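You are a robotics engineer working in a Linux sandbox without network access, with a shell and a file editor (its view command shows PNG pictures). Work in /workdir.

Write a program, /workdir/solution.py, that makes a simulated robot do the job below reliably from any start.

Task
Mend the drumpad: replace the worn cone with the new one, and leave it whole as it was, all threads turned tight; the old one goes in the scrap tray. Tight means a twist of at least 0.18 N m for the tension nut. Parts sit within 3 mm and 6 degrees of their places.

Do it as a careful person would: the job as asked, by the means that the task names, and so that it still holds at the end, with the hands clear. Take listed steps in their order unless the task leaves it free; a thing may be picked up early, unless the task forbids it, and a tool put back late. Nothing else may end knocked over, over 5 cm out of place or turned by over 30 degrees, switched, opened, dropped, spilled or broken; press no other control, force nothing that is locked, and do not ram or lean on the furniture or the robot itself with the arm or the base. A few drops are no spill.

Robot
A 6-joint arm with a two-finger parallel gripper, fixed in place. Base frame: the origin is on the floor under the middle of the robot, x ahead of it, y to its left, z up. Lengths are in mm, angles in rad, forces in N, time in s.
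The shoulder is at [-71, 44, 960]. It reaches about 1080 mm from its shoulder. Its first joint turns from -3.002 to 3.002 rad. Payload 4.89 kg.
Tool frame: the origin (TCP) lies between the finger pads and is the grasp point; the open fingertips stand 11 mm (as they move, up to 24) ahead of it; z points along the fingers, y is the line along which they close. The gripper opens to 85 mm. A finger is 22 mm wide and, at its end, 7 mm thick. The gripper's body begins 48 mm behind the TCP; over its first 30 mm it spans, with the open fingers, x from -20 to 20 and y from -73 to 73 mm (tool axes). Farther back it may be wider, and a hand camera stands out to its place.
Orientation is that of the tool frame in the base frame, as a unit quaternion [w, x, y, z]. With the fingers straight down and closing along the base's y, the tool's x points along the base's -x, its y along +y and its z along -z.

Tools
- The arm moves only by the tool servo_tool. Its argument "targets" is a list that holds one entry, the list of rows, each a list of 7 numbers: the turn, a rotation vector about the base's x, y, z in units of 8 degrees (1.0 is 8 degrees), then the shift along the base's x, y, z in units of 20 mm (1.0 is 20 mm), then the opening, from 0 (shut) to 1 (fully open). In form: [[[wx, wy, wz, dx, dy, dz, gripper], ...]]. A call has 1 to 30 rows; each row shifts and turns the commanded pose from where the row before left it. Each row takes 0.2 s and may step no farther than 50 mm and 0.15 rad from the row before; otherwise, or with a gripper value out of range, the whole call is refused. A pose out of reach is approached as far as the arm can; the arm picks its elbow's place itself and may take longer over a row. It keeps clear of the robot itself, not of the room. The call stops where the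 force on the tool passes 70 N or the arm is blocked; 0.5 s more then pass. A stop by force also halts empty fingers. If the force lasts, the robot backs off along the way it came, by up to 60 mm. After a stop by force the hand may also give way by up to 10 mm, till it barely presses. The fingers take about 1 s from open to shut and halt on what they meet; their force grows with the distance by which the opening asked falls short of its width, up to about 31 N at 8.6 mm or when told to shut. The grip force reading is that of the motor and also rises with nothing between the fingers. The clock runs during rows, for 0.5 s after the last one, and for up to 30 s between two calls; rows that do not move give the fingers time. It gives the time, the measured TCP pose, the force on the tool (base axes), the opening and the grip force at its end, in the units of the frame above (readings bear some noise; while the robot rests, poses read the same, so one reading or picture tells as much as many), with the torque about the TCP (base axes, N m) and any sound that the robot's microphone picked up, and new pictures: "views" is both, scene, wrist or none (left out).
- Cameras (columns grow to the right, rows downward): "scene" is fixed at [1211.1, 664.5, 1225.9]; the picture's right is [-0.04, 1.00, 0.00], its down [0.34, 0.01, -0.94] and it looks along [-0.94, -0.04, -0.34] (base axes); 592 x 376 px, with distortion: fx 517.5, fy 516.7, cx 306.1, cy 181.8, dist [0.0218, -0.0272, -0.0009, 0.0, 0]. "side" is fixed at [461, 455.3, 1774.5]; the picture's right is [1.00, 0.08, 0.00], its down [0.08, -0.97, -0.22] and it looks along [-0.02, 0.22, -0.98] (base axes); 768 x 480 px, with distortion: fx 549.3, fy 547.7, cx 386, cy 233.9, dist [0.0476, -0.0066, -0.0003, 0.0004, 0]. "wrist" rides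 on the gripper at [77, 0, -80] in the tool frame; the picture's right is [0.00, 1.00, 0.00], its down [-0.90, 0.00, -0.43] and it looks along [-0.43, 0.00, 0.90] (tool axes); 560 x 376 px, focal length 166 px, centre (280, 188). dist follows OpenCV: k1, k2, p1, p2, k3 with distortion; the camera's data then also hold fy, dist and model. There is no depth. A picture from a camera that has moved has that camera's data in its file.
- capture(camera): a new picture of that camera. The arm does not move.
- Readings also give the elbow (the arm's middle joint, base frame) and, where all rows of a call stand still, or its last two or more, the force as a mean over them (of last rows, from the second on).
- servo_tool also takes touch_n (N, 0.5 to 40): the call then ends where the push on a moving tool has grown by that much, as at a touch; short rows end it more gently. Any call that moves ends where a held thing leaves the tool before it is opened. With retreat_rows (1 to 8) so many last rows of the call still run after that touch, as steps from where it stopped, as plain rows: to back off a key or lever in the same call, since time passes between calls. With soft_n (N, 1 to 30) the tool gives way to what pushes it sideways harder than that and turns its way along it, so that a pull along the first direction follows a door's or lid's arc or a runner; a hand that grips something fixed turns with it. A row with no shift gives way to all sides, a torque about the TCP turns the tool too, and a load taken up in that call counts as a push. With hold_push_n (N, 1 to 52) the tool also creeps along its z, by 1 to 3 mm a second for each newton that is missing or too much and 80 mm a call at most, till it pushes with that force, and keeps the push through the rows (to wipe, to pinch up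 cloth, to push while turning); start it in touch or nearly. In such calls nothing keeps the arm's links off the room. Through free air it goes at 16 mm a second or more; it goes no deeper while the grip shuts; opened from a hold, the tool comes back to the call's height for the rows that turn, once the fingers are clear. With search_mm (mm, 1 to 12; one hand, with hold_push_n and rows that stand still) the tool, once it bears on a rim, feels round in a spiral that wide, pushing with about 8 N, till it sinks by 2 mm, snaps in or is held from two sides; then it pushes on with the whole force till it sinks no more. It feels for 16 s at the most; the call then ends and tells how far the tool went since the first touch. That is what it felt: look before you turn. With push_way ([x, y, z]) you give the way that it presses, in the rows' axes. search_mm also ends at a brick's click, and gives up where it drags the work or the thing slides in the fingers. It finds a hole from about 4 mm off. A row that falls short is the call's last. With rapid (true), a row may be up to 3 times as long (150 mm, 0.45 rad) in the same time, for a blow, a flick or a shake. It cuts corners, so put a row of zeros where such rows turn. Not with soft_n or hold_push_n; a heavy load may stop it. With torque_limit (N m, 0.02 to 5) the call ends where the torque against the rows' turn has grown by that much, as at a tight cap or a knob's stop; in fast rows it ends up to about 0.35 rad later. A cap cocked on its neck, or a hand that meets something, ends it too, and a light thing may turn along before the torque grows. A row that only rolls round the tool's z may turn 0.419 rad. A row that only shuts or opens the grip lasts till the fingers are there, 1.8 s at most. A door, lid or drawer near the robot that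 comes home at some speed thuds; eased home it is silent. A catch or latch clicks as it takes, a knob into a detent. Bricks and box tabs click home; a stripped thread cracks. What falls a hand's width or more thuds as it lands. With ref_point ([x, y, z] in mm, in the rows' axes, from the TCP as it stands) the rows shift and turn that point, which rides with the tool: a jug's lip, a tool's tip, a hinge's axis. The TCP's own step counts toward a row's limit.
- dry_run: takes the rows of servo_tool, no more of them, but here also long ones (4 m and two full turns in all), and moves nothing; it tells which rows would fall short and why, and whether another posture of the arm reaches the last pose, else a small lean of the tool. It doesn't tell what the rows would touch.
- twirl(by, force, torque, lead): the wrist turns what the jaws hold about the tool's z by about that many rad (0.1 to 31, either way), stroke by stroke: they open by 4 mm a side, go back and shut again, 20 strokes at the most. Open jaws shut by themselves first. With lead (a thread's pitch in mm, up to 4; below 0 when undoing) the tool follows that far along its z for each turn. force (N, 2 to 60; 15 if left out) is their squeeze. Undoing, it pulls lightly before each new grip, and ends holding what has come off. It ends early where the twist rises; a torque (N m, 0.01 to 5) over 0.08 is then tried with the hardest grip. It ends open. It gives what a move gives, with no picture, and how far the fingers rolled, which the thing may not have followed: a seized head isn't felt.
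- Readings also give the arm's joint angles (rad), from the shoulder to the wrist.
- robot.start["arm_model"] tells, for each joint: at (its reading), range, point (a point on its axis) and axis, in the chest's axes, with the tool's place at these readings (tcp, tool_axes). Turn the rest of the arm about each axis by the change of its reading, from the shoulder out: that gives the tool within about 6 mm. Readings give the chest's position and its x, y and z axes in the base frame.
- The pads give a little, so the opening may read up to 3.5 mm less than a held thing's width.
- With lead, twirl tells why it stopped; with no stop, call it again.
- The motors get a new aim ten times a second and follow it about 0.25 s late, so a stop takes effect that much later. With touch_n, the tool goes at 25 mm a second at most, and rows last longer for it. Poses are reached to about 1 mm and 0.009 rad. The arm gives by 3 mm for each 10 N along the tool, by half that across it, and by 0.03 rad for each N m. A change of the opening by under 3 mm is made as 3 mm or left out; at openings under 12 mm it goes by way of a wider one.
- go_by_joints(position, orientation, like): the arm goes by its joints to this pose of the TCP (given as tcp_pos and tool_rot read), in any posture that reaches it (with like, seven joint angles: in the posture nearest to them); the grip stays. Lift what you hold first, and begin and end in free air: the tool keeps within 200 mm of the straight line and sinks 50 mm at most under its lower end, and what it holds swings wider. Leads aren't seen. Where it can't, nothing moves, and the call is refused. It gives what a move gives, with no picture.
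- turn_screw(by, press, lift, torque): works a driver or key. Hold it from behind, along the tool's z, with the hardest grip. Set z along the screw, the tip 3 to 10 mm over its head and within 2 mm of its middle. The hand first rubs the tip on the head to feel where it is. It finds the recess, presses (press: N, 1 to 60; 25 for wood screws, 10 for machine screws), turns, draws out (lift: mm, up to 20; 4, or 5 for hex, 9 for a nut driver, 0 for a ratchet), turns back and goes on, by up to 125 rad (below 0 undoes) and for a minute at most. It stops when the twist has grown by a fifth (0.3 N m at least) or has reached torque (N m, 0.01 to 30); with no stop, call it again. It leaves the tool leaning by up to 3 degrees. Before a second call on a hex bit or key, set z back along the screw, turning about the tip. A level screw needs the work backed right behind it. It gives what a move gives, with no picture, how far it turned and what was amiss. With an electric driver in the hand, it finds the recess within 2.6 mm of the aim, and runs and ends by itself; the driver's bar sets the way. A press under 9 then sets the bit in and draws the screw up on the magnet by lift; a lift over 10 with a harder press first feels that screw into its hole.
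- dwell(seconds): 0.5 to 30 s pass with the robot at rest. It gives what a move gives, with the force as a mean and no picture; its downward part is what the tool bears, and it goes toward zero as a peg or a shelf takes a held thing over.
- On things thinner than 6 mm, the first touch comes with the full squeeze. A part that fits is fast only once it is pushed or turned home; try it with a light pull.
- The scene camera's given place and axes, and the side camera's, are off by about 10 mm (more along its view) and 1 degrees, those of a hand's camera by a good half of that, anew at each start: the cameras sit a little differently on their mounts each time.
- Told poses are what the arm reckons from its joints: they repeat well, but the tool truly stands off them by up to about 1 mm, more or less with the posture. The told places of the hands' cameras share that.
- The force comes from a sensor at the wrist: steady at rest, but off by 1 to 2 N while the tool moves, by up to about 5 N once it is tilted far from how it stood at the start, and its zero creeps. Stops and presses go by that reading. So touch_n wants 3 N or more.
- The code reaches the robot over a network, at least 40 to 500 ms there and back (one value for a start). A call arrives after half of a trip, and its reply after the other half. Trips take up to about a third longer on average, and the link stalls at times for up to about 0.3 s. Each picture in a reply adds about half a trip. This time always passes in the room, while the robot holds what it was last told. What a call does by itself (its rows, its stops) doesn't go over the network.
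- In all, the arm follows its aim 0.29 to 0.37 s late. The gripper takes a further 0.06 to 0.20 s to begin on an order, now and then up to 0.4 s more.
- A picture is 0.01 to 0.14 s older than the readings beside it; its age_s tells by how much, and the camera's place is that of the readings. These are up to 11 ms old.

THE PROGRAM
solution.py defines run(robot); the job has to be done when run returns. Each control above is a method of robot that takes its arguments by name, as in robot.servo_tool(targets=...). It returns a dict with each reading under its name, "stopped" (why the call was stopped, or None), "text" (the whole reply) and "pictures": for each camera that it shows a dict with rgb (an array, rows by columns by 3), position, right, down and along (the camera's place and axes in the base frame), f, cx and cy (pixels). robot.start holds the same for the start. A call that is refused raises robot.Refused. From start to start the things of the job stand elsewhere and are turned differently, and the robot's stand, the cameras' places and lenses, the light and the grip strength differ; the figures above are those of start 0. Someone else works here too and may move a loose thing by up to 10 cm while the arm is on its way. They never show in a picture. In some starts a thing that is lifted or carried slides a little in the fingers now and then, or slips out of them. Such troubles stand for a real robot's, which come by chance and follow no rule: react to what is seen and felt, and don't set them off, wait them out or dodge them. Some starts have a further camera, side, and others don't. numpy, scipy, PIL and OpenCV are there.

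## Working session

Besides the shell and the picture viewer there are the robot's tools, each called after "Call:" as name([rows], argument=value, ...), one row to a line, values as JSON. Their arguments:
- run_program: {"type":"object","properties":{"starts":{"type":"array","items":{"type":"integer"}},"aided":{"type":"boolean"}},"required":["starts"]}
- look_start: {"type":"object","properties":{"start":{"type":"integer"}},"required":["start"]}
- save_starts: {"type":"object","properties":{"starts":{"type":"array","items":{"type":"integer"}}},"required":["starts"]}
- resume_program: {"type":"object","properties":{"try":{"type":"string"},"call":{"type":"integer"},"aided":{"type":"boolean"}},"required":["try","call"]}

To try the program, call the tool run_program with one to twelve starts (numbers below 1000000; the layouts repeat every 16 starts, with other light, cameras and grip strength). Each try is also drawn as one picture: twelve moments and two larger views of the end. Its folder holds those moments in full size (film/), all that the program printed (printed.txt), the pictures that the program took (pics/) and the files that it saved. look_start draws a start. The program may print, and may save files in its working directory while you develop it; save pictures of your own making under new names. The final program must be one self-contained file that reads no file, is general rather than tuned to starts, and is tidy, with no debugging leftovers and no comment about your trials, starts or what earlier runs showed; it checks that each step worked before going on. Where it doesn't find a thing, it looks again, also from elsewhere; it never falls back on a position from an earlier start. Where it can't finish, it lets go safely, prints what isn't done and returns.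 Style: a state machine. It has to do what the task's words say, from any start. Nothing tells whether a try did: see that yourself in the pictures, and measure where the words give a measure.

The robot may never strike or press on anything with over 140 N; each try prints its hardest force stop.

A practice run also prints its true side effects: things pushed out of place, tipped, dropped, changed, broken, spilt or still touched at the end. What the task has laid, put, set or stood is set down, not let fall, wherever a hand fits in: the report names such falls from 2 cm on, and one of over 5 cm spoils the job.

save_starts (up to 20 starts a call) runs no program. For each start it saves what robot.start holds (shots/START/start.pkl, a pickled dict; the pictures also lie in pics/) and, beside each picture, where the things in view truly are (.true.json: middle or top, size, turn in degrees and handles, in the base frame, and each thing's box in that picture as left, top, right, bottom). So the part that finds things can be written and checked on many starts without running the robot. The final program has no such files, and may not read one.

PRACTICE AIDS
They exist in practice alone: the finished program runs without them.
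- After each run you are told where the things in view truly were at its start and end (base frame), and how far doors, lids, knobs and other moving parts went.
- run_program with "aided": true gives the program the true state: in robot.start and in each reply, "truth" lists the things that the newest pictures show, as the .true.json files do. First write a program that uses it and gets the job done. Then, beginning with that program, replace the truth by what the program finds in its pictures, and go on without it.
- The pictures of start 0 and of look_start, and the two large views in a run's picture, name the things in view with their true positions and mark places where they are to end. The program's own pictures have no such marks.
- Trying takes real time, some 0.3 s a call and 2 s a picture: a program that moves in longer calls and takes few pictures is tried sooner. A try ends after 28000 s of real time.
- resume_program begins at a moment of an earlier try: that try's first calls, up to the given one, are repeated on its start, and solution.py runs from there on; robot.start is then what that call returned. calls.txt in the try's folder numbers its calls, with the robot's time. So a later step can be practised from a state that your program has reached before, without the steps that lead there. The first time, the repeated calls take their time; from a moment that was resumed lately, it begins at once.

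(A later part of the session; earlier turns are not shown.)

View /workdir/v/a.png

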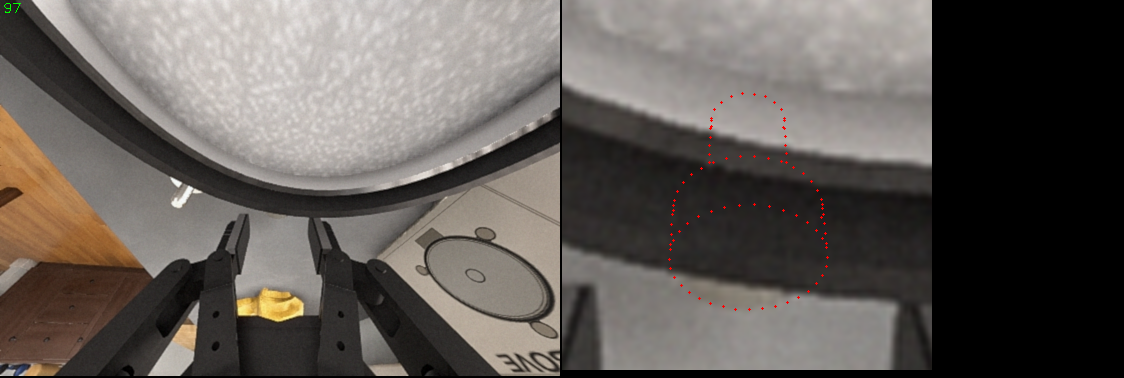

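```bash
cd /workdir && ls && wc -l src/*.py dev/*.py && cat src/a_head.py src/b*.py
```

```text
dev
overview.py
pics
runs
shots
solution.py
src
start0
v
    40 src/a_head.py
    54 src/b_geom.py
   172 src/c_arm.py
   121 src/d_view.py
   161 src/e_drum.py
   210 src/f_things.py
   172 src/g_bench.py
   710 src/h_job.py
    17 dev/build.py
    10 dev/calls.py
    23 dev/collect.py
    20 dev/e1.py
    29 dev/e2.py
    45 dev/e3.py
    26 dev/e4.py
    24 dev/e5.py
    55 dev/e6.py
    34 dev/e7.py
    62 dev/lib.py
    54 dev/load.py
    16 dev/mont.py
    10 dev/n.py
    67 dev/plan.py
    30 dev/r1.py
    10 dev/r2.py
    20 dev/r3.py
     3 dev/sub.py
    12 dev/t1.py
     8 dev/t10.py
    10 dev/t2.py
     9 dev/t3.py
    31 dev/t4.py
    22 dev/t5.py
     5 dev/t6.py
    13 dev/t7.py
    14 dev/t8.py
    23 dev/t9.py
    52 dev/tail.py
    36 dev/x_drop.py
    44 dev/x_evidence.py
  2474 total
"""Mends a mesh drumpad: takes it apart, swaps the worn cone for the new one and builds it up again.

Lengths are in mm and angles in rad. Heights of the parts count from the table top, with the drum whole.
"""
from contextlib import suppress
from copy import copy
from functools import cached_property
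from itertools import product

import cv2
import numpy as np
from scipy import ndimage
from scipy.optimize import least_squares
from scipy.spatial.distance import cdist
from scipy.spatial.transform import Rotation

UP = np.array([0.0, 0.0, 1.0])
TAU = 2 * np.pi
THIRDS = np.arange(3) * TAU / 3

CAMERA_PLACE = np.array([77.0, 0.0, -80.0])
CAMERA_AXES = np.array([[0.0, 1.0, 0.0], [-0.903, 0.0, -0.43], [-0.43, 0.0, 0.903]]).T

USUAL_TABLE = 740.0
SHELL_RADIUS, SHELL_TOP, SHELL_FLOOR, CUP_FLOOR, CUP_TOP = 76.0, 59.0, 3.0, 21.0, 31.0
HEAD_FOOT, MESH_HEIGHT, SPOT_RADIUS, RIM_RADIUS, RIM_TOP = 52.0, 59.6, 13.0, 81.3, 69.0
HOOP_TOP, HOOP_RADIUS, EAR_TOP, EAR_RADIUS, HOLE_RADIUS = 76.0, 87.0, 60.0, 9.4, 3.7
STUD_CIRCLE, STUD_TOP, THREAD_LENGTH, PITCH = 100.0, 76.0, 6.0, 1.0
NUT_RADIUS, NUT_LENGTH, NUT_TOP = 12.8, 35.0, 95.0
TRAY_HALF, TRAY_TOP, TRAY_FLOOR = 50.0, 30.0, 4.0
LEAFLET_LEAN, LEAFLET_TOP = 0.505, 270.0

CARRY_HEIGHT, TRAVEL_HEIGHT, SEARCH_HEIGHT, SAFE_HEIGHT = 80.0, 150.0, 240.0, 340.0
TURNING_HEIGHT, TURNING_OPENING = 104.0, 40.0
PINCH_HEIGHT, PINCH_RADIUS, PINCH_OPENING = 85.5, 81.7, 30.0
TIGHT = 0.27
FAINT_EDGE = 0.022
MOST_TROUBLES, MOST_STEPS = 16, 400

NUTS = ("first nut", "second nut", "third nut")

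# ---------------------------------------------------------------- geometry

def wrap(angle, period=TAU):
    return (angle + period / 2) % period - period / 2


def unit(angle):
    """The level unit vector (or vectors) of a bearing."""
    return np.stack([np.cos(angle), np.sin(angle)], -1)


def bearing(vector):
    return np.arctan2(vector[..., 1], vector[..., 0])


def length(vector):
    return np.linalg.norm(vector, axis=-1)


def at(xy, z):
    """Points in space from level places and heights."""
    xy = np.asarray(xy, float)[..., :2]
    return np.concatenate([xy, np.broadcast_to(z, xy.shape[:-1])[..., None]], -1)


def turn(vector):
    return Rotation.from_rotvec(vector).as_matrix()


def turn_between(start, end):
    return Rotation.from_matrix(end @ start.T).as_rotvec()


def attitude(heading, tilt=(0.0, 0.0, 0.0)):
    """Tool axes with the fingers down and the camera toward a heading, then tilted by a rotation vector."""
    return turn(tilt) @ turn(UP * heading) @ np.diag([1.0, -1.0, -1.0])


def leaning(heading, lean):
    """Tool axes with the fingers leaning away from the camera's side, their pads still upright."""
    return attitude(heading, at(unit(heading + np.pi / 2), 0.0) * lean)


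def split(axes):
    """The heading and the tilt of tool axes."""
    normal = np.cross(-UP, axes[:, 2])
    tilt = normal * np.arctan2(length(normal), -axes[2, 2]) / max(length(normal), 1e-9)
    return bearing((turn(-tilt) @ axes)[:, 0]), tilt



def lean_of(axes):
    return np.arctan2(-axes[2, 0], -axes[2, 2])
```

```bash
cd /workdir && cat src/c_arm.py src/d_view.py
```

```text
# ---------------------------------------------------------------- the arm

class Trouble(Exception):
    """A step did not work."""


class Arm:
    """Moves the tool to absolute poses and keeps track of the pose that the robot aims at."""

    WRIST_LIMIT, STAND_RADIUS = 2.95, 470.0

    def __init__(self, robot):
        self.robot = robot
        self.read(robot.start)
        self.aim, self.aim_axes = self.place.copy(), self.axes.copy()
        self.opening = self.width
        model = robot.start["arm_model"]
        joints = np.array(model["point"]) + robot.start["chest position"]
        across = np.array(model["axis"][1])
        self.base, self.shoulder_z = joints[0, :2], joints[1, 2]
        self.span = length(np.cross(joints[3] - joints[1], across)) + length(np.cross(joints[4] - joints[3], across))
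        self.side_step = abs((joints[5] - joints[0]) @ across)
        self.wrist_step = abs((joints[6] - joints[5]) @ model["axis"][5])
        self.hand_length = abs((np.array(model["tcp"]) - model["point"][5]) @ model["axis"][6])

    def read(self, reply):
        w, x, y, z = reply["tool_rot"]
        self.reply = reply
        self.place = np.array(reply["tcp_pos"], float)
        self.axes = Rotation.from_quat([x, y, z, w]).as_matrix()
        self.twist = float(np.array(reply["wrist_torque"]) @ -UP)
        self.width = reply["width"]
        self.squeeze = reply["finger_force"]
        self.wrist = reply["joint angles"][-1]
        self.stopped = reply["stopped"]

    def holds(self):
        return self.width > 3 and self.squeeze > 2

    def wrist_frame(self, place, axes):
        """The middle of the wrist at a pose, the bearing of the arm's plane and the axis of the last joint but one."""
        wrist = place - self.hand_length * axes[:, 2]
        offset = wrist[:2] - self.base
        swing = bearing(offset) - np.arcsin(self.side_step / max(length(offset), self.side_step + 1.0))
        slope = np.arctan2(axes[:2, 2] @ unit(swing), -axes[2, 2])
        return wrist, swing, at(np.cos(slope) * unit(swing), np.sin(slope))

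    def housings(self, place, axes):
        """The middles of the wrist's three housings, the one at the forearm last."""
        wrist, swing, outward = self.wrist_frame(place, axes)
        inner = wrist - self.wrist_step * outward
        return np.array([wrist, inner, inner - self.side_step * at(unit(swing + np.pi / 2), 0.0)])

    def reach_left(self, place, axes):
        return self.span - length(self.housings(place, axes)[2] - at(self.base, self.shoulder_z))

    def wrist_for(self, place, axes):
        inward = -self.wrist_frame(place, axes)[2]
        return np.arctan2(-inward @ axes[:, 1], inward @ axes[:, 0])

    def reaches(self, place, axes, rise):
        """Whether the arm can come down to a pose from some way above it."""
        off_stand = length(self.wrist_frame(place, axes)[0][:2] - self.base) > self.STAND_RADIUS
        return (off_stand and abs(self.wrist_for(place, axes)) < self.WRIST_LIMIT
                and min(self.reach_left(place, axes), self.reach_left(place + UP * rise, axes)) > 4.5)

    def homeward(self, xy):
        """The heading at which the last joint stands in the middle of its range."""
        return self.wrist_frame(at(xy, 0.0), attitude(0.0))[1] + np.pi

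    def heading_for(self, xy, wrist):
        return self.homeward(xy) - wrist

    def within_reach(self, place, axes, spare=6.0):
        """A place, drawn toward the base as far as the arm needs."""
        place = np.array(place, float)
        for _ in range(60):
            if self.reach_left(place, axes) >= spare:
                break
            place[:2] += 4.0 * unit(bearing(self.base - place[:2]))
        return place

    def row(self, shift=(0.0, 0.0, 0.0), spin=(0.0, 0.0, 0.0)):
        return [*(np.asarray(spin) / np.radians(8.0)), *(np.asarray(shift) / 20.0), min(self.opening / 85.0, 1.0)]

    def send(self, rows, **options):
        """Runs rows and says whether all of them ran."""
        for first in range(0, len(rows), 30):
            part = np.array(rows[first:first + 30], float)
            self.read(self.robot.servo_tool(targets=[part.tolist()], **options))
            for row in part:
                self.aim = self.aim + row[3:6] * 20.0
                self.aim_axes = turn(row[:3] * np.radians(8.0)) @ self.aim_axes
            astray = length(self.place - self.aim) > 12 or length(turn_between(self.axes, self.aim_axes)) > 0.1
            if self.stopped or astray or "out of reach" in self.reply["text"]:
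                self.aim, self.aim_axes = self.place.copy(), self.axes.copy()
                return False
        return True

    def rows_through(self, poses):
        rows, place, axes = [], self.aim, self.aim_axes
        for next_place, next_axes in poses:
            rows.append(self.row(next_place - place, turn_between(axes, next_axes)))
            place, axes = next_place, next_axes
        return rows

    def line(self, start, goal, step, pivot=(0.0, 0.0, 0.0)):
        """Poses that take a point of the tool along a straight line, turning the way that the last joint allows."""
        (heading, tilt), (goal_heading, goal_tilt) = split(start[1]), split(goal[1])
        about = wrap(self.homeward(goal[0]) - self.homeward(start[0])) - (self.wrist_for(*goal) - self.wrist_for(*start))
        sweep = about + wrap(goal_heading - heading - about)
        first, last = start[0] + start[1] @ pivot, goal[0] + goal[1] @ pivot
        way = length(last - first) + abs(sweep) * length(np.asarray(pivot))
        count = int(np.ceil(max(way / step, (abs(sweep) + length(goal_tilt - tilt)) / 0.14, 1) - 1e-6))
        parts = np.arange(1, count + 1) / count
        turned = [attitude(heading + sweep * part, tilt + (goal_tilt - tilt) * part) for part in parts]
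        return [(first + (last - first) * part - axes @ pivot, axes) for part, axes in zip(parts, turned)]

    def trust_reading(self):
        """Pulls the aim toward the measured pose; right only while the tool touches nothing."""
        miss, twist = self.place - self.aim, turn_between(self.aim_axes, self.axes)
        self.aim = self.aim + miss * np.where(np.abs(miss) > 1.2, 0.9, 0.4)
        self.aim_axes = turn(twist * np.where(np.abs(twist) > 0.012, 0.9, 0.3)) @ self.aim_axes

    def follow(self, poses):
        """A move through free air."""
        if not self.send(self.rows_through(poses)):
            raise Trouble("a move ended early: %s" % (self.stopped or "out of reach"))
        self.trust_reading()

    def move(self, place, axes=None, step=35.0):
        goal = np.asarray(place, float), self.aim_axes if axes is None else axes
        self.follow(self.line((self.aim, self.aim_axes), goal, step))

    def settle(self, place, axes, tolerance=0.5):
        """A move that is repeated until the measured pose agrees."""
        for _ in range(4):
            if length((self.place - place) * (1, 1, 0.4)) < tolerance and length(turn_between(self.axes, axes)) < 0.01:
                return
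            self.move(place, axes)

    def swing(self, place, axes):
        """A move along an arc round the base, which keeps the arm off the robot's stand."""
        poses = self.line((self.aim, self.aim_axes), (place, axes), 30.0)
        start, goal = self.aim[:2] - self.base, place[:2] - self.base
        parts = np.arange(1, len(poses) + 1) / len(poses)
        radii = length(start) + (length(goal) - length(start)) * parts
        arc = self.base + radii[:, None] * unit(bearing(start) + wrap(bearing(goal) - bearing(start)) * parts)
        self.follow([(at(xy, pose[0][2]), pose[1]) for xy, pose in zip(arc, poses)])

    def feel(self, z, force=4.0, step=1.5):
        """A slow move straight up or down; says whether it ended at a touch."""
        count = int(np.ceil(max(abs(z - self.aim[2]) / step, 1)))
        return not self.send([self.row(UP * (z - self.aim[2]) / count)] * count, touch_n=force)

    def roll(self, angle, rise=0.0, pace=0.41, first=(), **options):
        """Turns the hand about the upright through the TCP, clockwise from above, after some first rows."""
        pace = pace if length(split(self.aim_axes)[1]) < 0.03 else min(pace, 0.145)
        count = int(np.ceil(max(abs(angle) / pace, 1)))
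        return self.send([*first] + [self.row(UP * rise / count, -UP * angle / count)] * count, **options)

    def grip_row(self, opening):
        self.opening = opening
        return self.row()

    def grip(self, opening):
        self.send([self.grip_row(opening)])

    def rest(self):
        """Stands still for a steady reading."""
        self.send([self.row()] * 2)


# ---------------------------------------------------------------- pictures

def fingertips(width):
    """How far the fingertips stand ahead of the TCP."""
    return 23.5 - 12.5 * (width / 85.0) ** 2.2


class View:
    """A picture with its camera. A mount is a correction of the camera: a shift and a turn in its own axes."""

    def __init__(self, picture, mount=None, width=None):
        self.rgb = np.ascontiguousarray(picture["rgb"], np.float32)
        self.light = np.log(self.rgb.mean(2) + 12.0)
        self.told_place = np.array(picture["position"], float)
        self.told_axes = np.array([picture[name] for name in ("right", "down", "along")], float).T
        self.focal = np.array([picture["f"], picture.get("fy", picture["f"])])
        self.middle = np.array([picture["cx"], picture["cy"]])
        self.dist = picture.get("dist", np.zeros(5))
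        self.remount(np.zeros(6) if mount is None else mount)
        self.clear = np.ones(self.light.shape, np.float32)
        if width is not None:
            self.hide_fingers(width)

    def remount(self, mount):
        self.place = self.told_place + self.told_axes @ mount[:3]
        self.axes = self.told_axes @ turn(mount[3:])

    def within(self, origin, axes):
        """The same view in the frame of a thing."""
        other = copy(self)
        other.place, other.axes = (self.place - origin) @ axes, axes.T @ self.axes
        return other

    def hide_fingers(self, width):
        """Marks the part of a wrist picture that the gripper covers."""
        half, tip = width / 2, fingertips(width)
        for side in (-1, 1):
            self.hide([(x, side * y, z) for x in (-12, 12) for y in (half - 1.5, half + 9) for z in (tip + 1, tip - 40)])
            self.hide([(x, side * y, z) for x in (-12, 20)
                       for y, z in ((half + 1, tip - 38), (half + 25, tip - 44), (half / 4 + 70, -95), (6, -95))])
        self.hide([(x, y, z) for x in (-12, 36) for y in (-40, 40) for z in (-57, -85)])

    def hide(self, tool_points):
        local = (np.array(tool_points, float) - CAMERA_PLACE) @ CAMERA_AXES
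        self.clear[self.cover(self.told_place + local @ self.told_axes.T)] = 0.0

    def cover(self, points):
        """The pixels that a convex thing covers."""
        mask = np.zeros(self.light.shape, np.uint8)
        return cv2.fillConvexPoly(mask, cv2.convexHull(np.round(self.pixels(points)).astype(np.int32)), 1) > 0

    def pixels(self, points):
        local = (points - self.place) @ self.axes
        depth = np.maximum(local[..., 2], 1.0)
        x, y = np.clip(local[..., 0] / depth, -2, 2), np.clip(local[..., 1] / depth, -2, 2)
        k1, k2, p1, p2, k3 = self.dist
        r2 = np.minimum(x * x + y * y, 1.0)
        gain = 1 + r2 * (k1 + r2 * (k2 + r2 * k3))
        bent = np.stack([x * gain + 2 * p1 * x * y + p2 * (r2 + 2 * x * x),
                         y * gain + 2 * p2 * x * y + p1 * (r2 + 2 * y * y)], -1)
        return bent * self.focal + self.middle - 0.5

    def on_level(self, pixels, z):
        """Where the rays of wrist camera pixels meet a level plane."""
        rays = at((pixels + 0.5 - self.middle) / self.focal, 1.0) @ self.axes.T
        return self.place + rays * ((z - self.place[2]) / np.minimum(rays[..., 2], -1e-3))[..., None]

    def sample(self, image, points):
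        """An image's values at points in space."""
        pixels = self.pixels(points).astype(np.float32).reshape(-1, points.shape[-2], 2)
        values = cv2.remap(image, pixels, None, cv2.INTER_LINEAR, borderMode=cv2.BORDER_CONSTANT, borderValue=0)
        return values.reshape(points.shape[:-1] + image.shape[2:])

    def sees(self, points):
        return self.sample(self.clear, points) > 0.99

    @cached_property
    def edges(self):
        """The edges as a field of vectors at twice their normals' angle, about 1 long on any clear edge."""
        colour = cv2.GaussianBlur(np.log(self.rgb + 25.0), (0, 0), 0.7)
        down, right = np.gradient(colour, axis=(0, 1))
        field = np.dstack([(right ** 2 - down ** 2).mean(2), (2 * right * down).mean(2)])
        scale = cv2.dilate(length(field), np.ones((5, 5))) + FAINT_EDGE ** 2
        return (field * (cv2.erode(self.clear, np.ones((3, 3))) / scale)[..., None]).astype(np.float32)

    def erase(self, strokes):
        """Takes the edges along some strokes out."""
        lines = np.round(self.pixels(strokes)).astype(np.int32)
        self.edges[cv2.polylines(np.zeros(self.light.shape, np.uint8), lines, False, 1, 2) > 0] = 0.0


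def grid(centre, half, step):
    """Level places on a square grid, rows along y and columns along x."""
    ticks = np.arange(-round(half / step), round(half / step) + 1) * step
    return np.stack(np.meshgrid(ticks, ticks), -1) + np.asarray(centre)[:2]


def shifted(image, offset):
    """An image of a grid, read at an offset in cells."""
    matrix = np.array([[1, 0, -offset[0]], [0, 1, -offset[1]]], np.float32)
    return cv2.warpAffine(image, matrix, image.shape[1::-1], borderValue=np.nan)


def peak(score, places):
    index = np.unravel_index(np.argmax(score), score.shape)
    return places[index], float(score[index])


def ring_score(view, places, z):
    """How much each place of a grid looks like the middle of a dark hoop round a light mesh."""
    step = places[0, 1, 0] - places[0, 0, 0]
    light = np.where(view.sees(at(places, z)), view.sample(view.light, at(places, z)), np.nan).astype(np.float32)
    inside = cv2.GaussianBlur(light, (3, 3), 0)
    contrasts = []
    for way in unit(np.arange(20) * TAU / 20) / step:
        ring = np.fmin(shifted(light, way * (HOOP_RADIUS - 4)), shifted(light, way * (HOOP_RADIUS - 1)))
        contrasts.append(np.minimum(shifted(inside, way * 62), shifted(inside, way * 32)) - ring)
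    contrasts = np.sort(np.nan_to_num(np.minimum(contrasts, 0.9)), axis=0)
    return np.maximum(contrasts[1:10].mean(0), 0.0)
```

```bash
cd /workdir && cat src/e_drum.py src/f_things.py
```

```text
def circle(centre, radius, angles):
    return at(centre[:2] + np.asarray(radius)[..., None] * unit(angles), centre[2])


def all_round(count):
    return np.arange(count) * TAU / count


def outline(view, ring, span):
    """Pixels on a ring's outline, within a span of where it is expected, with their weights.

    A ring is a level circle: centre, radius, kind and side. The kind is "lighter" or "darker" (on the outside),
    "either", or "line" for a thin dark stroke. The side is 1 for the part toward the camera, -1 for the rest, 0 for all.
    """
    centre, radius, kind, side = ring
    angles = all_round(144 if radius > 40 else 48)
    pixel = max((centre - view.place) @ view.axes[:, 2], 30.0) / view.focal[0]
    reach = int(3 * span / pixel) + 9
    points = circle(centre, radius + np.arange(-reach, reach + 1)[None, :] * pixel / 3, angles[:, None])
    light = ndimage.gaussian_filter1d(view.sample(view.light, points), 0.7, axis=0, mode="wrap")
    order = 2 if kind == "line" else 1
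    strength = ndimage.gaussian_filter1d(light, 2.4, axis=1, order=order)[:, 8:-8] * 3 ** order
    strength = {"darker": -strength, "either": np.abs(strength)}.get(kind, strength)
    rays, best = np.arange(len(angles)), 1 + np.argmax(strength[:, 1:-1], axis=1)
    before, top, after = (strength[rays, best + k] for k in (-1, 0, 1))
    good = (top > 0.012) & (top > before) & (top > after) & view.sees(points).all(1)
    good &= side * (unit(angles) @ (view.place - centre)[:2] - radius) >= 0
    part = (before - after) / (2 * np.minimum(before + after - 2 * top, -1e-9))
    found = points[rays, best + 8] + part[:, None] * (points[rays, best + 9] - points[rays, best + 8])
    return view.pixels(found[good]), np.sqrt(np.minimum(top[good] / 0.06, 1.0) / len(angles))


def misfit(view, ring, pixels):
    """How far outline pixels lie off a ring, in pixels, with strays toned down."""
    centre, radius = ring[:2]
    points = view.on_level(pixels, centre[2])
    off = (length(points[:, :2] - centre[:2]) - radius) * view.focal[0] / ((points - view.place) @ view.axes[:, 2])
    return off / (1 + (off / 0.5) ** 2) ** 0.25


def circle_score(view, places, z, radius, kind):
    """How clearly a circle's outline shows round each place of a grid."""
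    step = places[0, 1, 0] - places[0, 0, 0]
    pixel = ((at(places.mean((0, 1)), z) - view.place) @ view.axes[:, 2]) / view.focal[0]
    light = np.where(view.sees(at(places, z)), view.sample(view.light, at(places, z)), np.nan).astype(np.float32)
    gap = max(1.2 * pixel, step)
    strengths = []
    for way in unit(all_round(24)) / step:
        inner, outer = shifted(light, way * (radius - gap)), shifted(light, way * (radius + gap))
        strengths.append(np.minimum(inner, outer) - shifted(light, way * radius) if kind == "line" else np.abs(outer - inner))
    return np.nan_to_num(np.clip(strengths, -0.1, 0.25)).mean(0)


def find_spot(view, near, z, half):
    """The middle of a head whose mesh is at z, by the hoop and then by the small circle, and how clear the hoop is."""
    places = grid(near, half + 100, 2.0)
    rough, score = peak(ring_score(view, places, z + 13) * (length(places - near[:2]) < half), places)
    places = grid(rough, 30, 0.5)
    return peak(circle_score(view, places, z, SPOT_RADIUS, "line") * (length(places - rough) < 12), places)[0], score


class RingFit:
    """Fits values to the outlines of rings in some views. Subclasses give the rings and the views for the values."""

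    def __init__(self, views, guess, spread):
        self.views, self.guess, self.spread = views, np.array(guess, float), np.array(spread, float)
        self.values, self.marks = self.guess.copy(), []

    def seen_from(self, values):
        return self.views

    def refine(self, spans, count=None):
        for span in spans:
            self.solve([(v, r, *outline(view, ring, span)) for v, view in enumerate(self.seen_from(self.values))
                        for r, ring in enumerate(self.rings(self.values)[:count])])
        return self

    def misfits(self, values):
        views, rings = self.seen_from(values), self.rings(values)
        return [misfit(views[v], rings[r], pixels) for v, r, pixels, _ in self.marks]

    def solve(self, marks):
        def residuals(change):
            values = self.guess + change * self.spread
            return np.concatenate([off * mark[3] for off, mark in zip(self.misfits(values), marks)] + [change * 0.1])

        self.marks = marks
        self.values = self.guess + least_squares(residuals, (self.values - self.guess) / self.spread).x * self.spread

    def support(self, *rings):
        """The share of some rings' outline that shows where the fit puts it, as a mean over the views."""
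        return sum(np.sum(mark[3][np.abs(off) < 0.55] ** 2)
                   for off, mark in zip(self.misfits(self.values), self.marks) if mark[1] in rings) / len(self.views)


def head_rings(origin):
    """The rings of the hoop and the head, over the point of the table under the drum's middle."""
    return [(origin + UP * MESH_HEIGHT, SPOT_RADIUS, "line", 0),
            (origin + UP * HOOP_TOP, HOOP_RADIUS, "lighter", -1), (origin + UP * RIM_TOP, RIM_RADIUS, "darker", -1)]


def best_third(score, places, centre, angles):
    """The bearing at which three places on the circle of studs score best together."""
    cells = (centre + STUD_CIRCLE * unit(angles[:, None] + THIRDS) - places[0, 0]) / (places[0, 1, 0] - places[0, 0, 0])
    return angles[np.argmax(ndimage.map_coordinates(score, cells.T[::-1], order=1).sum(0))]


class DrumFit(RingFit):
    """The wrist camera's mount (6 values), the foot of the drum (3) and the bearing of a nut, from several sides."""

    def __init__(self, views, foot):
        super().__init__(views, [0] * 6 + [*foot, 0], [6, 6, 6, 0.012, 0.012, 0.012, 30, 30, 30, 0.1])
        spots = [head_rings(at(find_spot(view, foot, foot[2] + MESH_HEIGHT, 40)[0], foot[2]))[0] for view in views]
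        self.solve([(v, 0, *outline(view, spot, 2.0)) for v, (view, spot) in enumerate(zip(views, spots))])
        self.refine((3.0, 2.0), 3)
        places = grid(self.values[6:8], 125, 0.7)
        score = sum(circle_score(view, places, self.values[8] + NUT_TOP, NUT_RADIUS, "either") for view in views)
        self.guess[9] = self.values[9] = best_third(score, places, self.values[6:8], all_round(720)[:240])
        self.refine((2.5, 1.5, 1.2))

    def seen_from(self, values):
        for view in self.views:
            view.remount(values[:6])
        return self.views

    def rings(self, values):
        tops = circle(values[6:9] + UP * NUT_TOP, STUD_CIRCLE, values[9] + THIRDS)
        return head_rings(values[6:9]) + [(top, NUT_RADIUS, "either", 0) for top in tops]

    def set_table(self, z):
        """Takes a felt height of the table; the pictures alone can't tell it from the camera's height."""
        self.guess[8] = self.values[8] = z
        self.spread[8] = 0.003
        self.solve(self.marks)
        self.refine((1.5,))


class HeadFit(RingFit):
    """The pose of the hoop with the head in it: the middle of the mesh (3 values), the tilt (2) and an ear's bearing."""

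    def frame(self, values=None):
        values = self.values if values is None else values
        return values[:3], turn(at(values[3:5], 0.0)) @ turn(UP * values[5])

    def seen_from(self, values):
        return [view.within(*self.frame(values)) for view in self.views]

    def rings(self, values):
        origin = -UP * MESH_HEIGHT
        ears = circle(origin + UP * EAR_TOP, STUD_CIRCLE, THIRDS)
        return (head_rings(origin) + [(origin + UP * HOOP_TOP, RIM_RADIUS + 0.7, "darker", 1)]
                + [(ear, radius, "either", -1) for ear in ears for radius in (HOLE_RADIUS, EAR_RADIUS)])

    def find_ears(self, span):
        places = grid((0, 0), 118, 0.5)
        score = sum(circle_score(view, places, EAR_TOP - MESH_HEIGHT, radius, "either")
                    for view in self.seen_from(self.values) for radius in (HOLE_RADIUS, EAR_RADIUS))
        self.guess[5] = self.values[5] = self.values[5] + best_third(score, places, 0.0, np.arange(-span, span, 0.004))
        return self.refine((1.5, 1.2))


# ---------------------------------------------------------------- the things

def posts(xy, radius, top):
    """Upright cylinders that stand for a thing when poses are planned: x, y, radius and the z of the top."""
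    xy = np.reshape(xy, (-1, 2))
    return np.column_stack([xy, np.broadcast_to(radius, len(xy)), np.broadcast_to(top, len(xy))])


def strokes_of(curves):
    return np.vstack([np.stack([curve[:-1], curve[1:]], 1) for curve in curves])


def closed_ring(radius, height):
    return at(radius * unit(np.linspace(0, TAU, int(min(2.5 * radius, 70)) + 4)), height)


class Thing:
    """A rigid thing at a pose. Subclasses give its contour as short strokes and points on its outside, in its own axes."""

    colour = None

    def __init__(self, name, middle=(0.0, 0.0, 0.0), way=0.0):
        self.name, self.middle, self.axes = name, np.array(middle, float), turn(UP * way)

    def posed(self, middle, axes):
        other = copy(self)
        other.middle, other.axes = middle, axes
        return other

    @property
    def tilt(self):
        return np.arccos(np.clip(self.axes[2, 2], -1, 1))

    @property
    def way(self):
        """The bearing of the x axis; a thing that is not upright leans that way."""
        return bearing(self.axes[:, 1]) - np.pi / 2

    def points(self):
        return self.middle + self.outside() @ self.axes.T

    def strokes(self, view):
        return self.middle + self.contour((view.place - self.middle) @ self.axes) @ self.axes.T

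    def match(self, views, shifts=np.zeros((1, 3))):
        """How well the contour lies on edges, with the thing shifted by each of some vectors."""
        score, total = np.zeros(len(shifts)), 0.0
        for view in views:
            strokes = self.strokes(view)
            ends = view.pixels(strokes[view.sees(strokes).all(1)]).astype(np.float32)
            if len(ends):
                steps = ends[:, 1] - ends[:, 0]
                moves = (view.pixels(self.middle + shifts) - view.pixels(self.middle)).astype(np.float32)
                edges = cv2.remap(view.edges, ends.mean(1) + moves[:, None], None, cv2.INTER_LINEAR)
                score -= np.tensordot(edges, unit(2 * bearing(steps)) * length(steps)[:, None], 2)
                total += length(steps).sum()
        return score / np.sqrt((total + 30) * 100 * len(views))

    def adjusted(self, views, half, step, turns=(0.0,)):
        """The best match nearby, shifted on the level and turned, with its score."""
        shifts = at(grid((0, 0), half, step).reshape(-1, 2), 0.0)
        turned = [turn(UP * change) @ self.axes for change in turns]
        scores = np.array([self.posed(self.middle, axes).match(views, shifts) for axes in turned])
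        row, column = np.unravel_index(np.argmax(scores), scores.shape)
        return self.posed(self.middle + shifts[column], turned[row]), float(scores[row, column])


class Tray(Thing):
    colour, CLEAR, FAINT = "red", 0.3, 0.25

    @staticmethod
    def rim(half):
        ways = unit(np.linspace(0, TAU, 73))
        return at(half * ways / np.sum(ways ** 12, 1)[:, None] ** (1 / 12), TRAY_TOP)

    def contour(self, eye):
        return strokes_of([self.rim(TRAY_HALF), self.rim(TRAY_HALF - 3)])

    def outside(self):
        return self.rim(TRAY_HALF - 2)

    def posts(self):
        return posts(self.points()[:, :2], 4, self.middle[2] + TRAY_TOP)

    def contains(self, point):
        return np.abs((point - self.middle) @ self.axes)[:2].max() < TRAY_HALF - 6

    def recognised(self, views, place, half):
        tray = self.posed(place, np.eye(3)).adjusted(views, half, 2.0, all_round(96)[:24])[0]
        return tray.adjusted(views, 3, 0.5, np.arange(-3, 4) * 0.02)


class Piece(Thing):
    """A small turned part that rests at one of some tilts.

    Its profile gives radius and height from the foot up. A hold gives, for one of those tilts, a height on the
    piece's axis, the place of that point between the pads, the width there and the leans of the hand, the best first.
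    """

    def __init__(self, name, colour=None):
        super().__init__(name)
        self.colour = colour
        self.radii, self.heights = np.array(self.PROFILE).T
        self.half = self.heights[-1] / 2

    def resting(self, place, tilt=0.0, way=0.0):
        lowest = np.min((self.heights - self.half) * np.cos(tilt) - self.radii * np.sin(tilt))
        return self.posed(place - UP * lowest, turn(UP * way) @ turn([0.0, tilt, 0.0]))

    def resting_tilt(self):
        return min(self.HOLDS, key=lambda tilt: abs(tilt - self.tilt))

    def lies(self):
        return 0 < self.resting_tilt() < np.pi

    def point(self, height):
        return self.middle + self.axes[:, 2] * (height - self.half)

    def outside(self):
        return np.vstack([at(radius * unit(all_round(12)), height - self.half) for radius, height in self.PROFILE])

    def posts(self):
        middles = np.array([self.point(height) for height in self.heights])
        return posts(middles[:, :2], self.radii + 1, middles[:, 2] + self.radii * np.sin(self.tilt))

    def contour(self, eye):
        eye = eye + UP * self.half
        curves = [closed_ring(*rim) for rim in self.RIMS]
        for (r0, h0), (r1, h1) in zip(self.PROFILE, self.PROFILE[1:]):
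            cosine = (r0 + (r1 - r0) / max(h1 - h0, 1e-6) * (eye[2] - h0)) / max(length(eye[:2]), 1e-6)
            for side in (-1, 1) if abs(cosine) < 1 and h1 > h0 else ():
                way = unit(bearing(eye) + side * np.arccos(cosine))
                curves.append(np.linspace(at(r0 * way, h0), at(r1 * way, h1), int((h1 - h0) / 2.5) + 2))
        strokes = strokes_of(curves)
        middles = strokes.mean(1, keepdims=True)
        rays = middles + (eye - middles) / length(eye - middles)[..., None] * np.arange(1.5, 44, 1.5)[:, None]
        hidden = length(rays[..., :2]) < np.interp(rays[..., 2], self.heights, self.radii, 0, 0) - 0.6
        return strokes[~hidden.any(1)] - UP * self.half

    def fitted(self, views, half):
        turns = np.arange(-3, 4) if self.lies() else np.zeros(1)
        return self.adjusted(views, half, 1.0, turns * 0.1)[0].adjusted(views, 1.5, 0.25, turns * 0.03)

    def recognised(self, views, place, half):
        """The resting pose near a place that matches best, with its score."""
        poses = [self.resting(place, tilt) for tilt in self.HOLDS]
        rough = [pose.adjusted(views, half, 1.5, all_round(24 if pose.lies() else 1))[0] for pose in poses]
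        return max((piece.fitted(views, 3) for piece in rough), key=lambda found: found[1])


class Nut(Piece):
    PROFILE = ((7.1, 0.0), (7.1, 24.0), (NUT_RADIUS, 24.0), (NUT_RADIUS, NUT_LENGTH))
    RIMS = ((3.0, 0.0), PROFILE[0], *PROFILE[2:])
    HOLDS = {0.0: (38.0, (0.0, 0.0, 0.0), 25.6, (0.0, 0.14, 0.28, -0.14, -0.28, 0.4, -0.4)),
             1.33: (29.5, (-3.0, 0.0, 15.0), 25.6, (-0.84, -0.72, -0.95, -0.62, -0.3, 0.0, 0.3)),
             np.pi / 2: (29.5, (-3.0, 0.0, 15.0), 25.6, (-0.84, -0.95, -0.72, -0.62, -0.3, 0.0, 0.3)),
             np.pi: (7.5, (-5.0, 0.0, 17.7), 14.2, (0.7, 0.62, 0.3, 0.0, -0.3))}
    LET_GO_TILTS, OPENING, SQUEEZE, CLEAR, FAINT = (0.0, 0.1, 1.55), 46.0, 0.0, 0.17, 0.12


class Cone(Piece):
    PROFILE = RIMS = ((17.5, 0.0), (17.5, 17.0), (5.0, 36.0))
    HOLDS = {0.0: (12.0, (0.0, 0.0, 16.0), 27.0, (0.0, 0.12, 0.22, 0.35, -0.22, 0.5, -0.35, -0.5)),
             np.pi / 2: (10.0, (-3.0, 0.0, 11.5), 27.0, (-0.84, -0.72, -0.6, -0.3, 0.0, 0.3)),
             2.15: (10.0, (-3.0, 0.0, 11.5), 27.0, (-0.95, -0.6, -0.3, 0.0, 0.3))}
    LET_GO_TILTS, OPENING, SQUEEZE, CLEAR, FAINT = (0.0, 0.3, 0.55, np.pi / 2), 50.0, 23.0, 0.25, 0.2


class Head(Thing):
    """The mesh head with the hoop on it. Its middle is that of the mesh, and its x axis points at an ear."""

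    CLEAR, FAINT = 0.6, 0.5

    def contour(self, eye):
        return strokes_of([closed_ring(SPOT_RADIUS, 0.0), closed_ring(HOOP_RADIUS, HOOP_TOP - MESH_HEIGHT),
                           closed_ring(RIM_RADIUS, RIM_TOP - MESH_HEIGHT)])

    def outside(self):
        return np.vstack([closed_ring(HOOP_RADIUS, HEAD_FOOT - MESH_HEIGHT), closed_ring(45.0, 0.0)[::4],
                          at((STUD_CIRCLE + EAR_RADIUS) * unit(THIRDS), EAR_TOP - MESH_HEIGHT - 4)])

    def ears(self):
        return self.middle + at(STUD_CIRCLE * unit(THIRDS), 0.0) @ self.axes.T

    def posts(self):
        rim, ears = self.middle + closed_ring(PINCH_RADIUS, HOOP_TOP - MESH_HEIGHT) @ self.axes.T, self.ears()
        return np.vstack([posts(rim[:, :2], 6, rim[:, 2]), posts(ears[:, :2], 10, ears[:, 2]), posts(self.middle[:2], 78, self.middle[2])])

    def covers(self, thing):
        own = self.posts()
        return (cdist(thing.points()[:, :2], own[:, :2]) - own[:, 2]).min() < 3

    def fitted(self, views, spread, ear_span):
        """The pose that fits the outlines best, and how much of the small circle shows there."""
        ear, tilt = split(self.axes @ np.diag([1.0, -1.0, -1.0]))
        fit = HeadFit(views, [*self.middle, *tilt[:2], ear], spread).refine((4, 2.5, 1.5), 4).find_ears(ear_span)
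        return self.posed(*fit.frame()), fit.support(0)

    def recognised(self, views, place, half):
        z = place[2] + MESH_HEIGHT - HEAD_FOOT
        middle = max((find_spot(view, place, z, half) for view in views), key=lambda found: found[1])[0]
        return self.posed(at(middle, z), turn(UP * self.way)).fitted(views, [4, 4, 3, 0.03, 0.03, 0.1], TAU / 6)

    def pinch_pose(self, pinch):
        """The pose of the hand that holds hoop and head beside an ear, with the camera over that ear."""
        third, side = pinch
        way = THIRDS[third] - side * np.pi / 6
        return self.middle + self.axes @ at(PINCH_RADIUS * unit(way), PINCH_HEIGHT - MESH_HEIGHT), self.axes @ attitude(way + side * np.pi / 2)
```

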